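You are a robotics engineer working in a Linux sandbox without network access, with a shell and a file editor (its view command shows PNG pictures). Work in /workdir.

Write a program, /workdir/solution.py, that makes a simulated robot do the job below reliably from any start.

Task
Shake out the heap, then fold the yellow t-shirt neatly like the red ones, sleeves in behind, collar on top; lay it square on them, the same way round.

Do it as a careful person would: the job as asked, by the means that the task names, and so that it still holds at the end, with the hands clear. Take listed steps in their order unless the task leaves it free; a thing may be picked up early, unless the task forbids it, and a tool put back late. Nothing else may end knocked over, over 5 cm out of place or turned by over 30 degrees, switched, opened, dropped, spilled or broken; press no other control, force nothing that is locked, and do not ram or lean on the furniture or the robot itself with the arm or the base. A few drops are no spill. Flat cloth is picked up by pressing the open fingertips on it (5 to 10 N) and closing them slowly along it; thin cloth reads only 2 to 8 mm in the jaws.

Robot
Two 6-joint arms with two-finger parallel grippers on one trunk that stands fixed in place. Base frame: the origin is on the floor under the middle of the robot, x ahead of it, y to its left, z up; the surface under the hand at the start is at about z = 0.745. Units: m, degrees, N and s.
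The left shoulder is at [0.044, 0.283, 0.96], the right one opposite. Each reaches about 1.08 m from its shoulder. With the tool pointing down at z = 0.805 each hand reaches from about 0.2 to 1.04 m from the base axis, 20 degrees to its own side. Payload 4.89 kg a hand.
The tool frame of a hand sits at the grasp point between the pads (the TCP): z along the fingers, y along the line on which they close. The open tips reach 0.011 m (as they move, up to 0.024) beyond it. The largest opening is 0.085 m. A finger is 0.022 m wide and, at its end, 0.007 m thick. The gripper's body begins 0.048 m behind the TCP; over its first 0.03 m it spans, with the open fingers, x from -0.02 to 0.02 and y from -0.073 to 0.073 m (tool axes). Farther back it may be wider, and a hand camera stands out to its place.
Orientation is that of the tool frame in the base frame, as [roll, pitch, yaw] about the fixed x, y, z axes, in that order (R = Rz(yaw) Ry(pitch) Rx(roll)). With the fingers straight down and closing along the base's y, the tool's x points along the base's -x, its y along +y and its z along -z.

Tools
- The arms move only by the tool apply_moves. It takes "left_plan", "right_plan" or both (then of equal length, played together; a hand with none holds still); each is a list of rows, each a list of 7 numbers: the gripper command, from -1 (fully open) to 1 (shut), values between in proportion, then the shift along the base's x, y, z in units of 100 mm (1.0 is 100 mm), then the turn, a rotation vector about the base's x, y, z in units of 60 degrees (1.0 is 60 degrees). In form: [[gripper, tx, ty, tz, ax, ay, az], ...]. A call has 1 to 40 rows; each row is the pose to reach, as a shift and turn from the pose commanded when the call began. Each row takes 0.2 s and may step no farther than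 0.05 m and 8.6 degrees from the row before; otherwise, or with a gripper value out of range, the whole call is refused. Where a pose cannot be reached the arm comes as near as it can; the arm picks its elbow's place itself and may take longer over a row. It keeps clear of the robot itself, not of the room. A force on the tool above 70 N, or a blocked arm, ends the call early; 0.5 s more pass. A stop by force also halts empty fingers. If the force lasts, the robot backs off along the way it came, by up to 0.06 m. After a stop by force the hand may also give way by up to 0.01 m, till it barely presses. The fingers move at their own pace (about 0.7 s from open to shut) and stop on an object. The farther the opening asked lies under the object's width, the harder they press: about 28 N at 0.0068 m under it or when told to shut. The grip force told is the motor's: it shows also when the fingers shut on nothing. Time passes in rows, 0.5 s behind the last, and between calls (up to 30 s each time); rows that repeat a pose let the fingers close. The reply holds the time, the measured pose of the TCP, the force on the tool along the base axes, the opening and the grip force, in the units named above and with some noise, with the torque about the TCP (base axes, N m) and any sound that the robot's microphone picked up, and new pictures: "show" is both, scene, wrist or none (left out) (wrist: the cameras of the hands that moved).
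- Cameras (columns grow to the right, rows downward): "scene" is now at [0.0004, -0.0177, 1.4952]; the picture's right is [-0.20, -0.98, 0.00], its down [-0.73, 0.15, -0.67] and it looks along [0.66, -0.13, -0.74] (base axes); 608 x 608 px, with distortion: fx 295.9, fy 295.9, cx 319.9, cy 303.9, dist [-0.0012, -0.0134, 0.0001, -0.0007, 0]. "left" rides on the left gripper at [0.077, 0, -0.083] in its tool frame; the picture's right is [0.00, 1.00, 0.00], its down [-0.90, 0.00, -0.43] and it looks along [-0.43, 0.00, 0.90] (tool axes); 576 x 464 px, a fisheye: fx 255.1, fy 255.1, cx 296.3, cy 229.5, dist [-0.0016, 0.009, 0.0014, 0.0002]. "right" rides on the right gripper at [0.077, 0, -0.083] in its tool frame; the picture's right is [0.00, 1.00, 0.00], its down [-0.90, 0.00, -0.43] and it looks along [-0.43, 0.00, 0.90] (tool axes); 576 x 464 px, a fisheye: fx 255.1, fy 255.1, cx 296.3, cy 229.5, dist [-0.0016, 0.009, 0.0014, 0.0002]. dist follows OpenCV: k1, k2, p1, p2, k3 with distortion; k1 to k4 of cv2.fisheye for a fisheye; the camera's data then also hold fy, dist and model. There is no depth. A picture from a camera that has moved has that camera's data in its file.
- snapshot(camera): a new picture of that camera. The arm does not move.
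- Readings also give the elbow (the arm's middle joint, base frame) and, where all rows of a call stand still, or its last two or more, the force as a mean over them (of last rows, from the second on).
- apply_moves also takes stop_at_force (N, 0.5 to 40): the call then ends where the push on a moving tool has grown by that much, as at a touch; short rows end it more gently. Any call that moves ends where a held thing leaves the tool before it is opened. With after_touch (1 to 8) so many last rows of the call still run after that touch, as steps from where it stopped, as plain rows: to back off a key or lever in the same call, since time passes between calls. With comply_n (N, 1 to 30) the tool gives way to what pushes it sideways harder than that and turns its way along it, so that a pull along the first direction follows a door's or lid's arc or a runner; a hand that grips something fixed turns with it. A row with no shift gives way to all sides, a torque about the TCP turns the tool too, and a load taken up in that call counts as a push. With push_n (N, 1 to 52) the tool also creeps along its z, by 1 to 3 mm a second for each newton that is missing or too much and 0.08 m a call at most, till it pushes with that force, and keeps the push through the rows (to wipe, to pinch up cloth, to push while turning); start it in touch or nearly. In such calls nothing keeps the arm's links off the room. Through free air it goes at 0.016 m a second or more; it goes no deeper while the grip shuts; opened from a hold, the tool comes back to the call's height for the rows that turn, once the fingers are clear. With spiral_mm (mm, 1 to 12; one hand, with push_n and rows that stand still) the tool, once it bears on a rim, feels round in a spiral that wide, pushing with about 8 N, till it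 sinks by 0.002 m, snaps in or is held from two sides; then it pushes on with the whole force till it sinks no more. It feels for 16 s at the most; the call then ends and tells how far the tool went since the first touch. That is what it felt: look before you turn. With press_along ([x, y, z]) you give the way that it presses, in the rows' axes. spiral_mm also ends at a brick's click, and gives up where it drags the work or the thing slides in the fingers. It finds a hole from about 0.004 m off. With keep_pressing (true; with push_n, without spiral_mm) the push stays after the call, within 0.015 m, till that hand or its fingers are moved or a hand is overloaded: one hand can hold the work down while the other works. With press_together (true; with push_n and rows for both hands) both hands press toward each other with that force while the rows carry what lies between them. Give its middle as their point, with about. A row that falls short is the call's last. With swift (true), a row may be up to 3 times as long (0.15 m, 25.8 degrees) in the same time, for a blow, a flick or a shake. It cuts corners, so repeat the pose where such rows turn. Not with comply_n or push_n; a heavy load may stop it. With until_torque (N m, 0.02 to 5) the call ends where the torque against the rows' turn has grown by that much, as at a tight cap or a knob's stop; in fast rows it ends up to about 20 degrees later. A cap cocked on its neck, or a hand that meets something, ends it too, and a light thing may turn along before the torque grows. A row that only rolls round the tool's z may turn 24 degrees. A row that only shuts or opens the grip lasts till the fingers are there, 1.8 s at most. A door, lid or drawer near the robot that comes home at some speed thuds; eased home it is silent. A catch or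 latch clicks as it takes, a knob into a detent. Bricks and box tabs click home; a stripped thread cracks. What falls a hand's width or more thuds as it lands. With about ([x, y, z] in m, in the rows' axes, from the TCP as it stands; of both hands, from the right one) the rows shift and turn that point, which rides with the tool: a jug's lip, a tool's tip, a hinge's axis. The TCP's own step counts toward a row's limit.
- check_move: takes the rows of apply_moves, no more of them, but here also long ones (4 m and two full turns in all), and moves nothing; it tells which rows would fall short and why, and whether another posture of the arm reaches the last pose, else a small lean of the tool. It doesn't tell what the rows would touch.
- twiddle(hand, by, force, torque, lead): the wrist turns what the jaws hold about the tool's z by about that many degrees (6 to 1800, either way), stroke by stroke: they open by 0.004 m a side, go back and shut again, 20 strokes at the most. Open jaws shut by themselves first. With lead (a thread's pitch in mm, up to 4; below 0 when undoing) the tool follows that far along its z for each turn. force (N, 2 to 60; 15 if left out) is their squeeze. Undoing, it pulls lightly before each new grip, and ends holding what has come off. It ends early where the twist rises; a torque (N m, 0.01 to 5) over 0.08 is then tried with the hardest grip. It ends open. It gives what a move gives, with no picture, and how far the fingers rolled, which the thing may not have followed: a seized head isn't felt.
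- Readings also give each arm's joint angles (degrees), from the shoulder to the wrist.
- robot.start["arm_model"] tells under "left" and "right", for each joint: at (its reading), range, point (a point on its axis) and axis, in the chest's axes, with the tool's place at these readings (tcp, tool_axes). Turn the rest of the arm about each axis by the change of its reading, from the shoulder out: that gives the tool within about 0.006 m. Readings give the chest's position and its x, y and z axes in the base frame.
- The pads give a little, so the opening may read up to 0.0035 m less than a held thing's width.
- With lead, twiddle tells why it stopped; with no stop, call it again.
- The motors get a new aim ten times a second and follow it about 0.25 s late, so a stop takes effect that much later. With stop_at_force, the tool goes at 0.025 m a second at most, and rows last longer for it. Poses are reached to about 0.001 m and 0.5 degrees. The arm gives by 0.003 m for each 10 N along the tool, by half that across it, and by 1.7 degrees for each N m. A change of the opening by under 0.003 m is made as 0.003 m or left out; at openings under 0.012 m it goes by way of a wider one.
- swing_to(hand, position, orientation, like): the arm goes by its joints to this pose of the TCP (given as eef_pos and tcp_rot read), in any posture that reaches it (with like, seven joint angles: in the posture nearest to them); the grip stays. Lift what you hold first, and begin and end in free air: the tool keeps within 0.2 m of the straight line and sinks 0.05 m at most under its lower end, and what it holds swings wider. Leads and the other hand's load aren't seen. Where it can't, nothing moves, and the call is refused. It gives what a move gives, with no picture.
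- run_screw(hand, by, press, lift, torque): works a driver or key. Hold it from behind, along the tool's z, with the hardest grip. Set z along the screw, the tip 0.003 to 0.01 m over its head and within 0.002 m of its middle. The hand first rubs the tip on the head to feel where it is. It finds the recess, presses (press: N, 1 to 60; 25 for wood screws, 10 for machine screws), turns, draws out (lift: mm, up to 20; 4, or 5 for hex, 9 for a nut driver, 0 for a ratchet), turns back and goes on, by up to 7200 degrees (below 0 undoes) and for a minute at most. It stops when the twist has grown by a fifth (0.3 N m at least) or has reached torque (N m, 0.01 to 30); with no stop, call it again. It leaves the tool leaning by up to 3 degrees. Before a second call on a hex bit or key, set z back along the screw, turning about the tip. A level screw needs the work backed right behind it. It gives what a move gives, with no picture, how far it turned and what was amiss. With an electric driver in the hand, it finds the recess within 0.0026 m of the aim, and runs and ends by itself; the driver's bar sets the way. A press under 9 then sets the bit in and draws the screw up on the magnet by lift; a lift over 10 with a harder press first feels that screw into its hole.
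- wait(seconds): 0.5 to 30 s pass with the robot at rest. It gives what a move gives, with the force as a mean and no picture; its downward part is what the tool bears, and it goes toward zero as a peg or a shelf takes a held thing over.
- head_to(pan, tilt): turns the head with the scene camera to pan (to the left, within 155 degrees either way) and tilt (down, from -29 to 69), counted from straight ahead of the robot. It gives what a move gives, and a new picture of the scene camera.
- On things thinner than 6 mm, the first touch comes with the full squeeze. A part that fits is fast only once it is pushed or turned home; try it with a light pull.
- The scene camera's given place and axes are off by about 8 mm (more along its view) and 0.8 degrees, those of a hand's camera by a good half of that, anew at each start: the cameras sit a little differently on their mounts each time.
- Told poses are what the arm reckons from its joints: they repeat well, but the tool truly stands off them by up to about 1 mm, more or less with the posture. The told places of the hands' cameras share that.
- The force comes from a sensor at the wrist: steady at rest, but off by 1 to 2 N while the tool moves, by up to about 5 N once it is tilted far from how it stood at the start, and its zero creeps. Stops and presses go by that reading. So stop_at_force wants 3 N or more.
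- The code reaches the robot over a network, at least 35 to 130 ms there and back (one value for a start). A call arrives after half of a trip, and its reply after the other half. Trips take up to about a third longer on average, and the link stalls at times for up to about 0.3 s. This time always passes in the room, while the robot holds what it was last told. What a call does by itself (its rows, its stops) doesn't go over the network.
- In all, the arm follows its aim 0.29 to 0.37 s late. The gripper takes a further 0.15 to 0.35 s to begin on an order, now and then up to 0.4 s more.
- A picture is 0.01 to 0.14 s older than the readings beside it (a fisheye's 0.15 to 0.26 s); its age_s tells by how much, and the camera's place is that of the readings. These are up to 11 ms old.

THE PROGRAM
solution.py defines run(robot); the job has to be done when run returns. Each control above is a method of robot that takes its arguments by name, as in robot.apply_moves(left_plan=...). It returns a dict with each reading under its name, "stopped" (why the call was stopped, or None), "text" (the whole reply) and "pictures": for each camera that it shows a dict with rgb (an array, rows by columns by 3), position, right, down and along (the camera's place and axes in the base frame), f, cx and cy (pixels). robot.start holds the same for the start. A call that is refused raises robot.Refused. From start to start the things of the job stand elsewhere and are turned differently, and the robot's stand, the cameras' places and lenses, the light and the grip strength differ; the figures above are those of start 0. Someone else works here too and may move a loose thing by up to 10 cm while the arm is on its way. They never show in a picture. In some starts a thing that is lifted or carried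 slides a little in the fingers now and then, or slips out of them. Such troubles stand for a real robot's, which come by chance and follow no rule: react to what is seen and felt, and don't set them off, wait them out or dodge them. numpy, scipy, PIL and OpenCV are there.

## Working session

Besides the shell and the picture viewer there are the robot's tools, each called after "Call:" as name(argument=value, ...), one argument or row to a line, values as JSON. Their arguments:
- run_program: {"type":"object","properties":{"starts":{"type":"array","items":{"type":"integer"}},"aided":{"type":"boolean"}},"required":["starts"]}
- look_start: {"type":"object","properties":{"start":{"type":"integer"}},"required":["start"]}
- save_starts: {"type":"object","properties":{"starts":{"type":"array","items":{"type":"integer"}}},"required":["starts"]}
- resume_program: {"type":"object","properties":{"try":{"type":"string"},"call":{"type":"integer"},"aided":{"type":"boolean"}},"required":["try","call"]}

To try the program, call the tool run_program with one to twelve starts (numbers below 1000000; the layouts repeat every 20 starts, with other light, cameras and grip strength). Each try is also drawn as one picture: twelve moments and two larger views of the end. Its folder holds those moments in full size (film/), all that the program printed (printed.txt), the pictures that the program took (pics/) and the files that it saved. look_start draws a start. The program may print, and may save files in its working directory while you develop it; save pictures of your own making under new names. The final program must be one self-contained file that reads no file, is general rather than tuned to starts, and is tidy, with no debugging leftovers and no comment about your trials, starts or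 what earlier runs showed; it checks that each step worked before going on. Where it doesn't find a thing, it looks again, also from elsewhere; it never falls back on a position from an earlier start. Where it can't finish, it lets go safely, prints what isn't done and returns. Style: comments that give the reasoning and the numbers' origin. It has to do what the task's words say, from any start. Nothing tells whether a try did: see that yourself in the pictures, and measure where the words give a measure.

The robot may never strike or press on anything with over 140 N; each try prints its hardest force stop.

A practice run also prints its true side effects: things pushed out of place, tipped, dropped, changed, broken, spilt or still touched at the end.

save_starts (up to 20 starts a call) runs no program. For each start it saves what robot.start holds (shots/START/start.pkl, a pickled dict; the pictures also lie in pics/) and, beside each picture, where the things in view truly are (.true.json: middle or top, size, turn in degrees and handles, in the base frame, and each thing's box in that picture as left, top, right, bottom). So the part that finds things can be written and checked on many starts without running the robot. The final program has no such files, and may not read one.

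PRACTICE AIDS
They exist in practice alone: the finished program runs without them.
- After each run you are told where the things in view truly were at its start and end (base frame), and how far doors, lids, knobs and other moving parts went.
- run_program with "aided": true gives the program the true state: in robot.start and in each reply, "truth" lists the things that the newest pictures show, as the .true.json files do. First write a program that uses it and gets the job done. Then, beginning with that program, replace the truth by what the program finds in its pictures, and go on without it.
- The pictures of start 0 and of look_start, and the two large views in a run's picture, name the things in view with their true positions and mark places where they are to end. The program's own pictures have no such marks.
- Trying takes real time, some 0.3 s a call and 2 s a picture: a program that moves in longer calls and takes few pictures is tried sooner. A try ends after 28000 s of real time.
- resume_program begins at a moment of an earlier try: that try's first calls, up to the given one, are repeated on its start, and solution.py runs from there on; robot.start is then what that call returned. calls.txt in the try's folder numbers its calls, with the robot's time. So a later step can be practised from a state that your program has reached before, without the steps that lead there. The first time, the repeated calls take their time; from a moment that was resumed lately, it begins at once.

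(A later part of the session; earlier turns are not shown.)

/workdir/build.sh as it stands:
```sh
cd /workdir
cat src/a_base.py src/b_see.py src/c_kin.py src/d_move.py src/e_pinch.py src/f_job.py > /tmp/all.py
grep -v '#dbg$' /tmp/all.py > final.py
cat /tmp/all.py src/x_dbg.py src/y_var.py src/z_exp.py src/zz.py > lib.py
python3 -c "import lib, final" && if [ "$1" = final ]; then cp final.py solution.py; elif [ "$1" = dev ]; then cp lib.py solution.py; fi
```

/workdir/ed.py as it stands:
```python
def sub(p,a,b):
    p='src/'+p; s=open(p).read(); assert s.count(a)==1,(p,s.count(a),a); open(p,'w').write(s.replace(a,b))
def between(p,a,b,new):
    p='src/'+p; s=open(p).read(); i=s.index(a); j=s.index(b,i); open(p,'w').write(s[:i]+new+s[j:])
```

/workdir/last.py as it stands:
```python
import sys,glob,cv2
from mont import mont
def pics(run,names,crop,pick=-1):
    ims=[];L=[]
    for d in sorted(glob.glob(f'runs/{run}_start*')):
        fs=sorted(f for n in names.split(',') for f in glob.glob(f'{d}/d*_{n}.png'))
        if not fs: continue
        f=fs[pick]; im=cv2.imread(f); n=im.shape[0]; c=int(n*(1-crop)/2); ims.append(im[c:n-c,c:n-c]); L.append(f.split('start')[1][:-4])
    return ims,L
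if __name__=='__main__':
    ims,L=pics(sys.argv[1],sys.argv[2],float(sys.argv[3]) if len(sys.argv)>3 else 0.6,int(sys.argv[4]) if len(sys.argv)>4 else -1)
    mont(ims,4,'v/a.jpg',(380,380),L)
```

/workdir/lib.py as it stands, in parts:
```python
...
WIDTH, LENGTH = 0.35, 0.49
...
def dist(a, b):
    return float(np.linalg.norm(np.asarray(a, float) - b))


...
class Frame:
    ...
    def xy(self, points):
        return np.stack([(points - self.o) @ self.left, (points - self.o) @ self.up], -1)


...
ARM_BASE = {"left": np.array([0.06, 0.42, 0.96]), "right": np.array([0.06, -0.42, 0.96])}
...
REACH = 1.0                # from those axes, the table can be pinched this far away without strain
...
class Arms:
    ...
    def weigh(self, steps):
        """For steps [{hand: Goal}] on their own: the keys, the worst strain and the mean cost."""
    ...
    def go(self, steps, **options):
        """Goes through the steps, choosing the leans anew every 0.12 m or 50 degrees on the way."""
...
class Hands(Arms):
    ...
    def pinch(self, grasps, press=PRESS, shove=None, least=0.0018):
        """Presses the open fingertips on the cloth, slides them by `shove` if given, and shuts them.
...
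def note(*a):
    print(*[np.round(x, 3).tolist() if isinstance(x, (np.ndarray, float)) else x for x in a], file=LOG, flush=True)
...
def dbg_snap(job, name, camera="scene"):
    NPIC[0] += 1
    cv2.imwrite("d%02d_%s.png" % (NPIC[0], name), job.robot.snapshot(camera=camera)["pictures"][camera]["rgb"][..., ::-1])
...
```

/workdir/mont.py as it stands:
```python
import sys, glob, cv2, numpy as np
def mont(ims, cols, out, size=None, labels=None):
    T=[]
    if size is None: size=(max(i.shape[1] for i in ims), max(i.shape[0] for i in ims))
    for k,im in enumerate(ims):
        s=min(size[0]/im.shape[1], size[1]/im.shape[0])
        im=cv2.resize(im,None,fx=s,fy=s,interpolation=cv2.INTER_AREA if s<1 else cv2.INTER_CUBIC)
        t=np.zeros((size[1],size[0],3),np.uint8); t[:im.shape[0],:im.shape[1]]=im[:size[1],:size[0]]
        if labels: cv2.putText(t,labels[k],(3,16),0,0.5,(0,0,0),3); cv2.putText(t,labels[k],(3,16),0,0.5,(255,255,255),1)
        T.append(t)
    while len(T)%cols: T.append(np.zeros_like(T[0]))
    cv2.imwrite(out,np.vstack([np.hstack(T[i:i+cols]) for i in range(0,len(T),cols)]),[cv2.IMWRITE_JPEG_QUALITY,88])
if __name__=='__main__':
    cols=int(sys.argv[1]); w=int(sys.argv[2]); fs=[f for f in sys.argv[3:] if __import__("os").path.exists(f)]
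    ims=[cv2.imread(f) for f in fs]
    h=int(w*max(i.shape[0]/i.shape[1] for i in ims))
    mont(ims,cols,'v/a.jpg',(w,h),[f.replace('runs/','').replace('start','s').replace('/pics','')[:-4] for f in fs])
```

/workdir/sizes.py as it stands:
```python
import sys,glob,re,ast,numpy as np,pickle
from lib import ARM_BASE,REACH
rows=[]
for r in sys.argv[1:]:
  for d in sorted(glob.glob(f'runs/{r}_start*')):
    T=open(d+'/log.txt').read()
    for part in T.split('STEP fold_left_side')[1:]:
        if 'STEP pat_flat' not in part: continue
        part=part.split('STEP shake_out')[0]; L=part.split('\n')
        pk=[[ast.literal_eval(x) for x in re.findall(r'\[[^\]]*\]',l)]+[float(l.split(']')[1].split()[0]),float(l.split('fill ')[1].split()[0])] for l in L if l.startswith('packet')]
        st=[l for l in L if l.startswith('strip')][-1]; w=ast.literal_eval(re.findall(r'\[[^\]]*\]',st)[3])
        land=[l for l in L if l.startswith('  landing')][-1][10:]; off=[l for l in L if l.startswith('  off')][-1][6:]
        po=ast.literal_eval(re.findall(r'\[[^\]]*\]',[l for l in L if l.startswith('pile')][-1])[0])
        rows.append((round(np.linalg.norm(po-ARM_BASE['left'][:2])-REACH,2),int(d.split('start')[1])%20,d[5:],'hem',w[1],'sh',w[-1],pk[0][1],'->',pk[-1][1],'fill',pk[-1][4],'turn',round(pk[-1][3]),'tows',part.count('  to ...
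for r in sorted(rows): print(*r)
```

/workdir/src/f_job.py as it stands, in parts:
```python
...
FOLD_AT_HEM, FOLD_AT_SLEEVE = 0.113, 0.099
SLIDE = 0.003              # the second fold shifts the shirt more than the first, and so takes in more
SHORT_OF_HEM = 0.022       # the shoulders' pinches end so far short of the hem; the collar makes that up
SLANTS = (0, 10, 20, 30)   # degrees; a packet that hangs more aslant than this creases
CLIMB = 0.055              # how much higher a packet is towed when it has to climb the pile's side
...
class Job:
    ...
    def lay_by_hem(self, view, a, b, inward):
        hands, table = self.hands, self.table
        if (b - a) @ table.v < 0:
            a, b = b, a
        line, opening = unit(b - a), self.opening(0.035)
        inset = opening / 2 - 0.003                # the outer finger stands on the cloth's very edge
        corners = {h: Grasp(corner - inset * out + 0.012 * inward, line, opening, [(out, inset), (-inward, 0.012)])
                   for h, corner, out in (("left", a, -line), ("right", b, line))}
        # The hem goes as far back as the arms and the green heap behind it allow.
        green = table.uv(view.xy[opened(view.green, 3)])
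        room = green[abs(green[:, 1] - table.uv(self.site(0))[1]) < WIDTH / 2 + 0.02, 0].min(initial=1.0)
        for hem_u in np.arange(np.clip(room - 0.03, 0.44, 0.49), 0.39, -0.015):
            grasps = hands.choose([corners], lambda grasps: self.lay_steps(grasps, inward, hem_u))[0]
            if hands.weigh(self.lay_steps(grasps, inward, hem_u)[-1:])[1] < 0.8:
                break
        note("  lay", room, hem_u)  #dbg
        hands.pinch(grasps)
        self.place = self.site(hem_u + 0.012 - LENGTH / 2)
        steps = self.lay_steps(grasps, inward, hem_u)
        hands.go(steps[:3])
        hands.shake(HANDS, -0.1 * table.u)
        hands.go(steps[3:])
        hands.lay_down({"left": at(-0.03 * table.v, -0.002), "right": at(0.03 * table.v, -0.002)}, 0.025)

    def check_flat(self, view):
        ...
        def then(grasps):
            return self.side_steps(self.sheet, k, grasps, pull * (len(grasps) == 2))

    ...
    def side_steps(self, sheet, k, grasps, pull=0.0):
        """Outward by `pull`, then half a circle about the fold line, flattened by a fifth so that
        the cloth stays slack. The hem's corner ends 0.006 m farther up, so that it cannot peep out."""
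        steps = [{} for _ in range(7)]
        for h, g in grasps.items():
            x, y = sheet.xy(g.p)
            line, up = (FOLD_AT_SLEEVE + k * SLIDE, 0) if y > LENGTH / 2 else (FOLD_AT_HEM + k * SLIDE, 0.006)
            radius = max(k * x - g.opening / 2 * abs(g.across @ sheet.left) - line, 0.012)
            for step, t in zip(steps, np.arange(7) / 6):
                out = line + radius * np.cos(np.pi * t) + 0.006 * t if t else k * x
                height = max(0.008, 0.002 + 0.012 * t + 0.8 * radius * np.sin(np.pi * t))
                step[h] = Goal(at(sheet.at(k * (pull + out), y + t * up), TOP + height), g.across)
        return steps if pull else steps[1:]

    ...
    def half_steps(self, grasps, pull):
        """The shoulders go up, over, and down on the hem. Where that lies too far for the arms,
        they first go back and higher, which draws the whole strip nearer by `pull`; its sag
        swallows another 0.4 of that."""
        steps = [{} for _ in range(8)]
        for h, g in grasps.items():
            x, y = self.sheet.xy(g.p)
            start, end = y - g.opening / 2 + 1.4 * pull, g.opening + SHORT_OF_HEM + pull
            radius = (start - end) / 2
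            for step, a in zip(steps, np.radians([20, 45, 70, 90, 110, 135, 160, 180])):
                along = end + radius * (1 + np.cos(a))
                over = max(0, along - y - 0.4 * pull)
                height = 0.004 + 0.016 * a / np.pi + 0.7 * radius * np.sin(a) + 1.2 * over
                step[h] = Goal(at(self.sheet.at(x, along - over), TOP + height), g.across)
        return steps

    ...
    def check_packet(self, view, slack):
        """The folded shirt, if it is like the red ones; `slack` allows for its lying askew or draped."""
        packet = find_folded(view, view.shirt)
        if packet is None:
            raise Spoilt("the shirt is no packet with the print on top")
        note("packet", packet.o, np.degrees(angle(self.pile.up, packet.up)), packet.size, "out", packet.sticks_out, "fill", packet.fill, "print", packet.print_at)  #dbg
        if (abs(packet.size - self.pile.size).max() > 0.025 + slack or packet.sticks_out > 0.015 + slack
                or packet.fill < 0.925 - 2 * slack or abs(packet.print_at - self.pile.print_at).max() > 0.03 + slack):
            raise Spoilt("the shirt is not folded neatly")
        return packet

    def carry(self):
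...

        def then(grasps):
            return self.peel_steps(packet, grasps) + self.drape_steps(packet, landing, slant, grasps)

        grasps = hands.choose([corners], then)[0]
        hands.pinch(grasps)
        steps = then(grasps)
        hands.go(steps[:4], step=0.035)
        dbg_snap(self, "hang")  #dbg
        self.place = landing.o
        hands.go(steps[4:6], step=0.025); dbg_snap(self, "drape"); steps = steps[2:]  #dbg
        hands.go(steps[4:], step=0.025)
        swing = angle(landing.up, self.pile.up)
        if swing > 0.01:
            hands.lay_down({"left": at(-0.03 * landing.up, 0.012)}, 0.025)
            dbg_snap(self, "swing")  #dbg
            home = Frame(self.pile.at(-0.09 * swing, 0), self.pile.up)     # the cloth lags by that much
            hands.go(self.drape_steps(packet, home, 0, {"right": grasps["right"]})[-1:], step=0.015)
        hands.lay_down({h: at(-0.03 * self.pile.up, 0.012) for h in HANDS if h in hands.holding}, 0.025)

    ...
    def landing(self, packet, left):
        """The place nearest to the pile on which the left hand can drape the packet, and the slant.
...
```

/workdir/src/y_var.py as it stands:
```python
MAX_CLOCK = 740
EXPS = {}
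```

```bash
cd /workdir && python3 - <<'EOF'
from ed import sub
f='f_job.py'
sub(f,'''SHORT_OF_HEM = 0.022       # the shoulders' pinches end so far short of the hem; the collar makes that up
''','''BULGE = 0.008              # a side that one hand folds, an end at a time, bulges that far above the hem
SHORT_OF_HEM = 0.022       # the shoulders' pinches end so far short of the hem; the collar makes that up
SHRINK = 0.008             # towing draws a packet's ends together by that much
ROUNDING = (0.008, 0.014)  # its rounded edges show the pile so much smaller than a red shirt is
''')
sub(f,'''            line, up = (FOLD_AT_SLEEVE + k * SLIDE, 0) if y > LENGTH / 2 else (FOLD_AT_HEM + k * SLIDE, 0.006)
''','''            line, up = (FOLD_AT_SLEEVE, 0) if y > LENGTH / 2 else (FOLD_AT_HEM - BULGE * (len(grasps) == 1), 0.006)
            line += k * SLIDE
''')
sub(f,'''        steps = [{} for _ in range(8)]
        for h, g in grasps.items():
            x, y = self.sheet.xy(g.p)
            start, end = y - g.opening / 2 + 1.4 * pull, g.opening + SHORT_OF_HEM + pull
''','''        steps = [{} for _ in range(8)]
        to_be_towed = dist(self.pile.o, ARM_BASE["left"][:2]) > REACH + 0.12     # a slanted drape gets that far
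        for h, g in grasps.items():
            x, y = self.sheet.xy(g.p)
            start, end = y - g.opening / 2 + 1.4 * pull, g.opening + SHORT_OF_HEM + 2 * SHRINK * to_be_towed + pull
''')
sub(f,'''        if (abs(packet.size - self.pile.size).max() > 0.025 + slack or packet.sticks_out > 0.015 + slack
''','''        if (abs(packet.size - self.pile.size - ROUNDING).max() > 0.025 + slack or packet.sticks_out > 0.015 + slack
''')
sub(f,'''        dbg_snap(self, "hang")  #dbg
''','')
sub(f,'''        hands.go(steps[4:6], step=0.025); dbg_snap(self, "drape"); steps = steps[2:]  #dbg
''','')
sub(f,'''            dbg_snap(self, "swing")  #dbg
''','')
sub(f,'''        hands.pinch(grasps)
        steps = then(grasps)
        hands.go(steps[:4], step=0.035)
''','''        hands.pinch(grasps)
        # Where the right hand has to lean too, the packet comes down aside: by 0.0006 m a degree, as the fingers point.
        lean = hands.weigh(then(grasps)[-1:])[0][0]["right"].lean @ landing.left
        landing.o = landing.o - 0.0006 * min(lean, 0) * landing.left
        note("  lean", float(lean))  #dbg
        steps = then(grasps)
        hands.go(steps[:4], step=0.035)
''')
EOF
echo "MAX_CLOCK = 900
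EXPS = {}" > src/y_var.py; sh build.sh dev; cat dry.py | head -60; timeout 500 python3 dry.py 10 9 2 2>&1 | tail -40 | cut -c1-200
```

```text
from lib import *
import lib, pickle, sys
Ls=pickle.load(open('layouts.pkl','rb')); Ls[16]=dict(Ls[18],pile=((0.968,-0.348),heading(np.radians(64))))
class R: pass
def rect(x0,x1,y0,y1):
    xs=np.arange(x0,x1,0.002); ys=np.arange(y0,y1,0.002)
    return np.vstack([np.c_[xs,0*xs+y0],np.c_[xs,0*xs+y1],np.c_[0*ys+x0,ys],np.c_[0*ys+x1,ys]])
LOGS=[]
W=lambda F,q:F.at(q[:,:1],q[:,1:])
lib.note=lambda *a: LOGS.append(a)
def job(l):
    r=R(); r.start=pickle.load(open(f'shots/{l}/start.pkl','rb')); s=Job(r); s.table=s.hands.table=Table(Ls[l]['o'],Ls[l]['a'])
    s.pile=Frame(*Ls[l]['pile'],np.array([.21,.232])); return s
def rep(tag): a=LOGS[-1]; return '%s %.1f %s %s'%(tag,a[2],a[4],a[5]) if a[2]>0.6 or '0.0' not in a[5] else ''
def one(l):
    s=job(l); T=s.table; H=s.hands; t0=time.time(); out=[l,T.o.round(2),round(np.degrees(T.yaw)),T.uv(s.site(0))[1].round(2)]
    co={"left":Grasp(s.site(0.39,-.16),T.v,.035),"right":Grasp(s.site(0.39,.16),T.v,.035)}
    for hem_u in np.arange(.49,.39,-.015):
        g,st=H.choose([co],lambda g:s.lay_steps(g,-T.u,hem_u))
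        if H.weigh(s.lay_steps(g,-T.u,hem_u)[-1:])[1]<0.8: break
    out+=['hem',round(hem_u,3),rep('lay')]
    F=s.sheet=Frame(s.site(hem_u+0.012),s.site(0)-s.site(.4))
    room=min(T.uv(F.at(-FOLD_AT_HEM,y))[1] for y in (0,SHOULDER_AT))-0.01
    for pull in np.linspace(0,room,5):
        D=Frame(F.at(-pull,0),F.up)
        spots=[Grasp(D.at(x-0.015,y),D.left,0.035) for x,y in ((WIDTH/2,0.02),(SLEEVE_END,SLEEVE_AT))]
        if H.choose(either_hand(spots),lambda g:s.side_steps(D,1,g))[1]<1: break
    out+=['spull',round(pull,3),rep('side1')]
    spots=[Grasp(F.at(-(x-.0145),y),-F.left,.035) for x,y in ((.215,SLEEVE_AT),(.175,.02))]
    g,st=H.choose(either_hand(spots),lambda g:s.side_steps(F,-1,g,pull)); out+=[rep('side-1')]
    F=s.sheet=D
    g,st=H.choose(either_hand(corner_grasps(F,W(F,rect(-.107,.107,0,.465)),1,.04,.02,TOP)),lambda g:s.half_steps(g,0.07)[3:]); out+=[rep('half')]
    for pull in (0,.035,.07,.105):
        k,w,c=H.weigh(s.half_steps(g,pull))
        if w<1 and max(np.linalg.norm(q.lean) for q in k[-1].values())<26: break
    out+=['pull',pull,round(w,1),[int(np.linalg.norm(q.lean)) for q in k[-1].values()],dbg_terms(H,k) if w>.6 else '']
    K=Frame(F.at(0,pull+.12),T.u,np.array([.212,.24]))
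    co=dict(zip(HANDS,corner_grasps(K,W(K,rect(-.107,.107,-.12,.12)),-1,.04,.017,TOP)))
    S,al=s.landing(K,co['left']); H.choose([co],lambda g:s.peel_steps(K,g)+s.drape_steps(K,S,al,g)); out+=['land',s.pile.xy(S.o).round(3),round(np.degrees(angle(S.up,s.pile.up))),'slant',round(np.degrees(al)),rep('carry'),'t',round(time.time()-t0,1)]
    return ' '.join(str(o) for o in out if not (isinstance(o,str) and not o))
if __name__=='__main__':
    from multiprocessing import Pool
    for r in Pool(2).imap(one,list(map(int,sys.argv[1:]))): print(r)
10 [0.24 0.41] 0 0.23 hem 0.49 spull 0.0 side-1 0.8 {'crowd': (0.5, 0)} skew 0.0 pull 0 0.0 [0, 0] land [0. 0.] 0 slant 0 t 4.6
9 [ 0.44 -0.18] 0 0.24 hem 0.49 lay 0.8 {'lspan': (0.7, 8)} skew 0.0 spull 0.066 side1 4.8 {'lspan': (4.1, 1), 'ltop': (0.7, 1)} skew -0.8 pull 0.035 0.1 [24, 0] land [0.285 0.007] 0 slant 10 t 19.5
2 [0.4  0.08] 0 0.2 hem 0.49 spull 0.0 pull 0 0.0 [8, 0] land [0. 0.] 0 slant 30 carry 0.9 {'lspan': (0.9, 5)} skew 0.0 t 4.6
```

Call:
run_program(
  starts=[1012,1013,1014,1015,1016,1017,1018,1019,1022,1029,1030,1049],
)

```text
start 1012: the program ran to its end; ended at 598 s after 221 calls; force stops 0; side effects: none; picture: runs/045_start1012/film.png
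truly, at the start (base frame, m): yellow t-shirt middle [0.541, -0.096, 0.777], its own corners (two of the hem, then the upper outer ends) [[0.509, -0.044, 0.746], [0.565, -0.084, 0.746], [0.552, -0.202, 0.748], [0.511, -0.13, 0.746]], the middle of its top edge [0.511, -0.117, 0.804], 18% lying open; switch base leaflet middle [0.829, 0.312, 1.213], turned -90.0 degrees; green shorts middle [0.851, -0.086, 0.776], its own corners (two of the hem, then the upper outer ends) [[0.888, -0.117, 0.746], [0.925, -0.02, 0.747], [0.734, -0.02, 0.747], [0.809, -0.139, 0.747]], the middle of its top edge [0.75, -0.172, 0.746], 22% lying open
truly, at the end (base frame, m): yellow t-shirt middle [0.404, -0.602, 0.798], its own corners (two of the hem, then the upper outer ends) [[0.545, -0.604, 0.792], [0.508, -0.667, 0.802], [0.43, -0.673, 0.795], [0.427, -0.535, 0.808]], the middle of its top edge [0.505, -0.631, 0.803], 28% lying open; folded red t-shirt middle [0.402, -0.609, 0.776], turned -110.0 degrees; folded red t-shirt middle [0.412, -0.607, 0.755], turned -112.0 degrees
truly, parts that move: white mailer left inner wall turns from 90 (shut) to 0 (open) degrees: 0 at the start, 0 to 0 on the way, 0 at the end
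Setback in pat_flat: the shirt does not lie square on the pile
The yellow shirt lies folded on the pile.

start 1013: the program ran to its end; ended at 249 s after 99 calls; force stops 0; side effects: none; picture: runs/045_start1013/film.png
truly, at the start (base frame, m): yellow t-shirt middle [0.551, -0.036, 0.777], its own corners (two of the hem, then the upper outer ends) [[0.513, 0.012, 0.746], [0.574, -0.021, 0.746], [0.576, -0.14, 0.748], [0.526, -0.074, 0.746]], the middle of its top edge [0.524, -0.06, 0.804], 18% lying open; switch base leaflet middle [0.879, 0.362, 1.213], turned -90.0 degrees
truly, at the end (base frame, m): yellow t-shirt middle [0.42, -0.532, 0.798], its own corners (two of the hem, then the upper outer ends) [[0.523, -0.538, 0.804], [0.525, -0.611, 0.794], [0.424, -0.602, 0.798], [0.451, -0.521, 0.793]], the middle of its top edge [0.539, -0.541, 0.797], 28% lying open; folded red t-shirt middle [0.426, -0.532, 0.776], turned -98.0 degrees; folded red t-shirt middle [0.436, -0.536, 0.755], turned -101.0 degrees
truly, parts that move: white mailer left inner wall turns from 90 (shut) to 0 (open) degrees: 0 at the start, 0 to 0 on the way, 0 at the end
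Setback in pat_flat: stopped in row 3 (right hand): the held thing left the tool; the commanded pose is now the measured one
The yellow shirt lies folded on the pile.

start 1014: the program ran to its end; ended at 250 s after 93 calls; force stops 0; side effects: none; picture: runs/045_start1014/film.png
truly, at the start (base frame, m): yellow t-shirt middle [0.683, 0.228, 0.777], its own corners (two of the hem, then the upper outer ends) [[0.662, 0.285, 0.746], [0.709, 0.234, 0.746], [0.674, 0.121, 0.748], [0.647, 0.2, 0.746]], the middle of its top edge [0.65, 0.213, 0.804], 18% lying open; folded red t-shirt middle [0.619, -0.375, 0.776], turned -70.0 degrees
truly, at the end (base frame, m): yellow t-shirt middle [0.605, -0.378, 0.798], its own corners (two of the hem, then the upper outer ends) [[0.705, -0.295, 0.791], [0.742, -0.386, 0.794], [0.641, -0.416, 0.799], [0.608, -0.297, 0.801]], the middle of its top edge [0.709, -0.349, 0.794], 29% lying open; folded red t-shirt middle [0.619, -0.375, 0.776], turned -70.0 degrees; folded red t-shirt middle [0.628, -0.363, 0.755], turned -73.0 degrees
truly, parts that move: white mailer left inner wall turns from 90 (shut) to 0 (open) degrees: 0 at the start, 0 to 0 on the way, 0 at the end
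The yellow shirt lies folded on the pile.

start 1015: the program ran to its end; ended at 293 s after 116 calls; force stops 0; side effects: none; picture: runs/045_start1015/film.png
truly, at the start (base frame, m): yellow t-shirt middle [0.744, -0.054, 0.777], its own corners (two of the hem, then the upper outer ends) [[0.708, -0.004, 0.746], [0.767, -0.041, 0.746], [0.763, -0.159, 0.749], [0.717, -0.091, 0.746]], the middle of its top edge [0.716, -0.077, 0.804], 18% lying open
truly, at the end (base frame, m): yellow t-shirt middle [0.686, -0.588, 0.796], its own corners (two of the hem, then the upper outer ends) [[0.826, -0.571, 0.801], [0.795, -0.646, 0.8], [0.667, -0.66, 0.802], [0.695, -0.51, 0.803]], the middle of its top edge [0.776, -0.64, 0.797], 29% lying open; folded red t-shirt middle [0.696, -0.612, 0.776], turned -104.0 degrees; folded red t-shirt middle [0.702, -0.612, 0.755], turned -107.0 degrees
truly, parts that move: white mailer left inner wall turns from 90 (shut) to 0 (open) degrees: 0 at the start, 0 to 0 on the way, 0 at the end
Setback in square_up: a pinch caught too little cloth
The yellow shirt lies folded on the pile.

start 1016: the program ran to its end; ended at 302 s after 111 calls; force stops 0; side effects: none; picture: runs/045_start1016/film.png
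truly, at the start (base frame, m): yellow t-shirt middle [0.75, 0.051, 0.777], its own corners (two of the hem, then the upper outer ends) [[0.695, 0.077, 0.746], [0.764, 0.075, 0.746], [0.819, -0.03, 0.749], [0.745, 0.006, 0.746]], the middle of its top edge [0.738, 0.018, 0.804], 18% lying open; switch base leaflet middle [0.648, 0.524, 1.213], turned -45.0 degrees
truly, at the end (base frame, m): yellow t-shirt middle [0.966, -0.345, 0.795], its own corners (two of the hem, then the upper outer ends) [[0.972, -0.202, 0.789], [1.123, -0.306, 0.787], [1.044, -0.393, 0.796], [0.924, -0.305, 0.793]], the middle of its top edge [1.031, -0.258, 0.794], 30% lying open; folded red t-shirt middle [0.974, -0.353, 0.776], turned -27.0 degrees; folded red t-shirt middle [0.966, -0.334, 0.755], turned -29.0 degrees
truly, parts that move: white mailer left wall top turns from 90 (shut) to 0 (open) degrees: 0 at the start, 0 to 0 on the way, 0 at the end; white mailer left inner wall turns from 90 (shut) to 0 (open) degrees: 0 at the start, 0 to 0 on the way, 0 at the end
The yellow shirt lies folded on the pile.

start 1017: the program ran to its end; ended at 271 s after 103 calls; force stops 0; side effects: none; picture: runs/045_start1017/film.png
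truly, at the start (base frame, m): yellow t-shirt middle [0.747, -0.134, 0.777], its own corners (two of the hem, then the upper outer ends) [[0.738, -0.074, 0.746], [0.774, -0.133, 0.746], [0.717, -0.237, 0.748], [0.706, -0.155, 0.746]], the middle of its top edge [0.712, -0.142, 0.804], 18% lying open; folded red t-shirt middle [0.639, -0.628, 0.776], turned -92.0 degrees; folded red t-shirt middle [0.648, -0.627, 0.755], turned -94.0 degrees
truly, at the end (base frame, m): yellow t-shirt middle [0.615, -0.601, 0.797], its own corners (two of the hem, then the upper outer ends) [[0.749, -0.502, 0.792], [0.759, -0.635, 0.802], [0.642, -0.653, 0.796], [0.582, -0.531, 0.795]], the middle of its top edge [0.715, -0.609, 0.792], 29% lying open; folded red t-shirt middle [0.631, -0.609, 0.776], turned -87.0 degrees; folded red t-shirt middle [0.645, -0.616, 0.755], turned -92.0 degrees
truly, parts that move: white mailer left inner wall turns from 90 (shut) to 0 (open) degrees: 0 at the start, 0 to 0 on the way, 0 at the end
Setback in square_up: a pinch caught too little cloth
The yellow shirt lies folded on the pile.

start 1018: the program ran to its end; ended at 254 s after 94 calls; force stops 0; side effects: none; picture: runs/045_start1018/film.png
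truly, at the start (base frame, m): yellow t-shirt middle [0.739, 0.029, 0.777], its own corners (two of the hem, then the upper outer ends) [[0.679, 0.039, 0.746], [0.746, 0.055, 0.746], [0.826, -0.032, 0.749], [0.745, -0.016, 0.746]], the middle of its top edge [0.735, -0.007, 0.804], 18% lying open; switch base leaflet middle [0.648, 0.524, 1.213], turned -45.0 degrees
truly, at the end (base frame, m): yellow t-shirt middle [0.928, -0.386, 0.798], its own corners (two of the hem, then the upper outer ends) [[0.998, -0.284, 0.796], [1.071, -0.386, 0.8], [0.944, -0.444, 0.8], [0.896, -0.301, 0.796]], the middle of its top edge [1.027, -0.339, 0.795], 28% lying open; folded red t-shirt middle [0.938, -0.377, 0.776], turned -63.0 degrees; folded red t-shirt middle [0.944, -0.369, 0.755], turned -66.0 degrees
truly, parts that move: white mailer left wall top turns from 90 (shut) to 0 (open) degrees: 0 at the start, 0 to 0 on the way, 0 at the end; white mailer left inner wall turns from 90 (shut) to 0 (open) degrees: 0 at the start, 0 to 0 on the way, 0 at the end
The yellow shirt lies folded on the pile.

start 1019: the program ran to its end; ended at 247 s after 90 calls; force stops 0; side effects: none; picture: runs/045_start1019/film.png
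truly, at the start (base frame, m): yellow t-shirt middle [0.741, 0.004, 0.777], its own corners (two of the hem, then the upper outer ends) [[0.726, 0.063, 0.746], [0.768, 0.008, 0.746], [0.721, -0.101, 0.749], [0.703, -0.02, 0.746]], the middle of its top edge [0.706, -0.008, 0.804], 18% lying open; folded red t-shirt middle [0.693, -0.485, 0.776], turned -77.0 degrees; folded red t-shirt middle [0.704, -0.472, 0.755], turned -80.0 degrees
truly, at the end (base frame, m): yellow t-shirt middle [0.689, -0.481, 0.798], its own corners (two of the hem, then the upper outer ends) [[0.796, -0.426, 0.792], [0.814, -0.521, 0.8], [0.749, -0.554, 0.797], [0.687, -0.411, 0.796]], the middle of its top edge [0.794, -0.445, 0.799], 27% lying open; folded red t-shirt middle [0.693, -0.485, 0.776], turned -77.0 degrees; folded red t-shirt middle [0.704, -0.472, 0.755], turned -80.0 degrees
truly, parts that move: white mailer left inner wall turns from 90 (shut) to 0 (open) degrees: 0 at the start, 0 to 0 on the way, 0 at the end
The yellow shirt lies folded on the pile.

start 1022: the program ran to its end; ended at 494 s after 193 calls; force stops 0; side effects: none; picture: runs/045_start1022/film.png
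truly, at the start (base frame, m): yellow t-shirt middle [0.743, -0.103, 0.777], its own corners (two of the hem, then the upper outer ends) [[0.712, -0.05, 0.746], [0.768, -0.091, 0.746], [0.753, -0.209, 0.749], [0.713, -0.137, 0.746]], the middle of its top edge [0.713, -0.123, 0.804], 18% lying open; switch base leaflet middle [1.029, 0.312, 1.213], turned -90.0 degrees; folded red t-shirt middle [0.665, -0.529, 0.776], turned -116.0 degrees; folded red t-shirt middle [0.675, -0.525, 0.755], turned -118.0 degrees
truly, at the end (base frame, m): yellow t-shirt middle [0.659, -0.524, 0.797], its own corners (two of the hem, then the upper outer ends) [[0.813, -0.525, 0.793], [0.734, -0.616, 0.799], [0.646, -0.571, 0.795], [0.679, -0.464, 0.795]], the middle of its top edge [0.758, -0.556, 0.792], 30% lying open; folded red t-shirt middle [0.666, -0.529, 0.776], turned -115.0 degrees; folded red t-shirt middle [0.676, -0.524, 0.755], turned -118.0 degrees
truly, parts that move: white mailer left inner wall turns from 90 (shut) to 0 (open) degrees: 0 at the start, 0 to 0 on the way, 0 at the end
Setback in fold_in_half: the sides are not folded in straight
The yellow shirt lies folded on the pile.

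start 1029: the program ran to its end; ended at 327 s after 112 calls; force stops 0; side effects: none; picture: runs/045_start1029/film.png
truly, at the start (base frame, m): yellow t-shirt middle [0.771, -0.343, 0.777], its own corners (two of the hem, then the upper outer ends) [[0.77, -0.282, 0.746], [0.799, -0.345, 0.746], [0.729, -0.441, 0.749], [0.729, -0.358, 0.746]], the middle of its top edge [0.735, -0.347, 0.804], 18% lying open; folded red t-shirt middle [0.703, -0.851, 0.776], turned -62.0 degrees; folded red t-shirt middle [0.709, -0.842, 0.755], turned -64.0 degrees
truly, at the end (base frame, m): yellow t-shirt middle [0.697, -0.851, 0.797], its own corners (two of the hem, then the upper outer ends) [[0.797, -0.744, 0.791], [0.812, -0.858, 0.793], [0.717, -0.891, 0.791], [0.686, -0.765, 0.797]], the middle of its top edge [0.795, -0.809, 0.794], 29% lying open; folded red t-shirt middle [0.703, -0.852, 0.776], turned -62.0 degrees; folded red t-shirt middle [0.709, -0.842, 0.755], turned -64.0 degrees
truly, parts that move: white mailer left inner wall turns from 90 (shut) to 0 (open) degrees: 0 at the start, 0 to 0 on the way, 0 at the end
The yellow shirt lies folded on the pile.

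start 1030: the program ran to its end; ended at 259 s after 90 calls; force stops 0; side effects: none; picture: runs/045_start1030/film.png
truly, at the start (base frame, m): yellow t-shirt middle [0.61, 0.264, 0.777], its own corners (two of the hem, then the upper outer ends) [[0.597, 0.324, 0.746], [0.637, 0.267, 0.746], [0.585, 0.16, 0.749], [0.57, 0.242, 0.746]], the middle of its top edge [0.575, 0.254, 0.804], 18% lying open; switch base leaflet middle [0.879, 0.662, 1.213], turned -90.0 degrees; folded red t-shirt middle [0.428, -0.213, 0.776], turned -104.0 degrees; folded red t-shirt middle [0.438, -0.214, 0.755], turned -107.0 degrees
truly, at the end (base frame, m): yellow t-shirt middle [0.431, -0.2, 0.797], its own corners (two of the hem, then the upper outer ends) [[0.555, -0.192, 0.795], [0.531, -0.308, 0.8], [0.443, -0.295, 0.798], [0.474, -0.117, 0.796]], the middle of its top edge [0.539, -0.222, 0.793], 30% lying open; folded red t-shirt middle [0.428, -0.213, 0.776], turned -105.0 degrees; folded red t-shirt middle [0.438, -0.214, 0.755], turned -107.0 degrees
truly, parts that move: white mailer left inner wall turns from 90 (shut) to 0 (open) degrees: 0 at the start, 0 to 0 on the way, 0 at the end
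The yellow shirt lies folded on the pile.

start 1049: the program ran to its end; ended at 901 s after 346 calls; force stops 0; side effects: none; picture: runs/045_start1049/film.png
truly, at the start (base frame, m): yellow t-shirt middle [0.771, -0.343, 0.777], its own corners (two of the hem, then the upper outer ends) [[0.77, -0.282, 0.746], [0.799, -0.345, 0.746], [0.729, -0.441, 0.749], [0.729, -0.358, 0.746]], the middle of its top edge [0.735, -0.347, 0.804], 18% lying open
truly, at the end (base frame, m): yellow t-shirt middle [0.537, -0.422, 0.755], its own corners (two of the hem, then the upper outer ends) [[0.446, -0.177, 0.746], [0.559, -0.185, 0.75], [0.703, -0.446, 0.746], [0.503, -0.489, 0.746]], the middle of its top edge [0.56, -0.635, 0.761], 50% lying open
truly, parts that move: white mailer left inner wall turns from 90 (shut) to 0 (open) degrees: 0 at the start, 0 to 0 on the way, 0 at the end
Setback in pat_flat: the shirt is not folded neatly
Setback in pat_flat: the shirt does not lie square on the pile
cut short
```

```bash
cd /workdir && python3 sizes.py 045 | cut -c1-180; python3 last.py 045 final 0.8; cat show.sh
```

```text
-0.27 10 045_start1030 hem 0.21 sh 0.186 [0.21, 0.228] -> [0.23, 0.237] fill 0.947 turn 2 tows 0 [0.0, 0.0] 0.0 slant 0.0 off 0.024 [0.009, -0.004]
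-0.03 14 045_start1014 hem 0.222 sh 0.184 [0.215, 0.238] -> [0.215, 0.235] fill 0.958 turn 1 tows 0 [0.0, 0.0] -0.0 slant 0.0 off 0.012 [0.006, -0.005]
0.02 13 045_start1013 hem 0.212 sh 0.186 [0.21, 0.23] -> [0.216, 0.234] fill 0.957 turn -1 tows 0 [0.0, 0.0] 0.0 slant 10.0 off 0.012 [0.004, -0.001]
0.08 12 045_start1012 hem 0.204 sh 0.184 [0.202, 0.232] -> [0.218, 0.239] fill 0.927 turn 1 tows 0 [0.0, 0.0] -0.0 slant 30.0 off 0.023 [0.014, 0.002]
0.09 12 045_start1012 hem 0.204 sh 0.188 [0.207, 0.234] -> [0.225, 0.237] fill 0.922 turn -4 tows 0 [0.0, 0.0] -0.0 slant 30.0 off 0.029 [0.012, 0.002]
0.1 19 045_start1019 hem 0.21 sh 0.178 [0.212, 0.233] -> [0.21, 0.23] fill 0.966 turn 2 tows 0 [0.0, 0.0] -0.0 slant 20.0 off 0.009 [0.004, -0.002]
0.13 2 045_start1022 hem 0.199 sh 0.183 [0.202, 0.236] -> [0.225, 0.238] fill 0.945 turn -1 tows 1 [0.039, -0.01] 0.0 slant 30.0 off 0.021 [0.008, -0.002]
0.19 16 045_start1016 hem 0.219 sh 0.183 [0.214, 0.231] -> [0.244, 0.225] fill 0.953 turn -3 tows 2 [0.068, 0.016] 0.0 slant 10.0 off 0.026 [0.005, 0.01]
0.19 18 045_start1018 hem 0.2 sh 0.188 [0.207, 0.23] -> [0.219, 0.233] fill 0.952 turn 3 tows 0 [0.013, 0.013] -8.0 slant 30.0 off 0.017 [0.005, -0.007]
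0.2 17 045_start1017 hem 0.213 sh 0.186 [0.21, 0.246] -> [0.217, 0.251] fill 0.927 turn 6 tows 0 [0.009, -0.005] 0.0 slant 30.0 off 0.022 [0.005, 0.002]
0.21 15 045_start1015 hem 0.213 sh 0.187 [0.206, 0.236] -> [0.212, 0.236] fill 0.939 turn -1 tows 1 [0.097, -0.025] -0.0 slant 30.0 off 0.016 [0.011, -0.003]
0.42 9 045_start1029 hem 0.208 sh 0.189 [0.217, 0.236] -> [0.226, 0.231] fill 0.928 turn -3 tows 1 [0.3, 0.001] 0.0 slant 10.0 off 0.016 [0.0, 0.004]
0.43 9 045_start1049 hem 0.201 sh 0.184 [0.205, 0.225] -> [0.217, 0.229] fill 0.942 turn 0 tows 4 [0.3, 0.001] -0.0 slant 10.0 off 0.033 [0.027, -0.004]
0.43 9 045_start1049 hem 0.217 sh 0.179 [0.213, 0.244] -> [0.241, 0.228] fill 0.894 turn -13 tows 1 [0.3, -0.002] 0.0 slant 10.0 off 0.043 [0.009, -0.005]
# usage: show.sh RUN "regex" starts...
r=$1; p=$2; shift; shift
for s in "$@"; do echo "== $s"; grep -E "$p" runs/${r}_start$s/log.txt | cut -c1-${W:-150}; done
```

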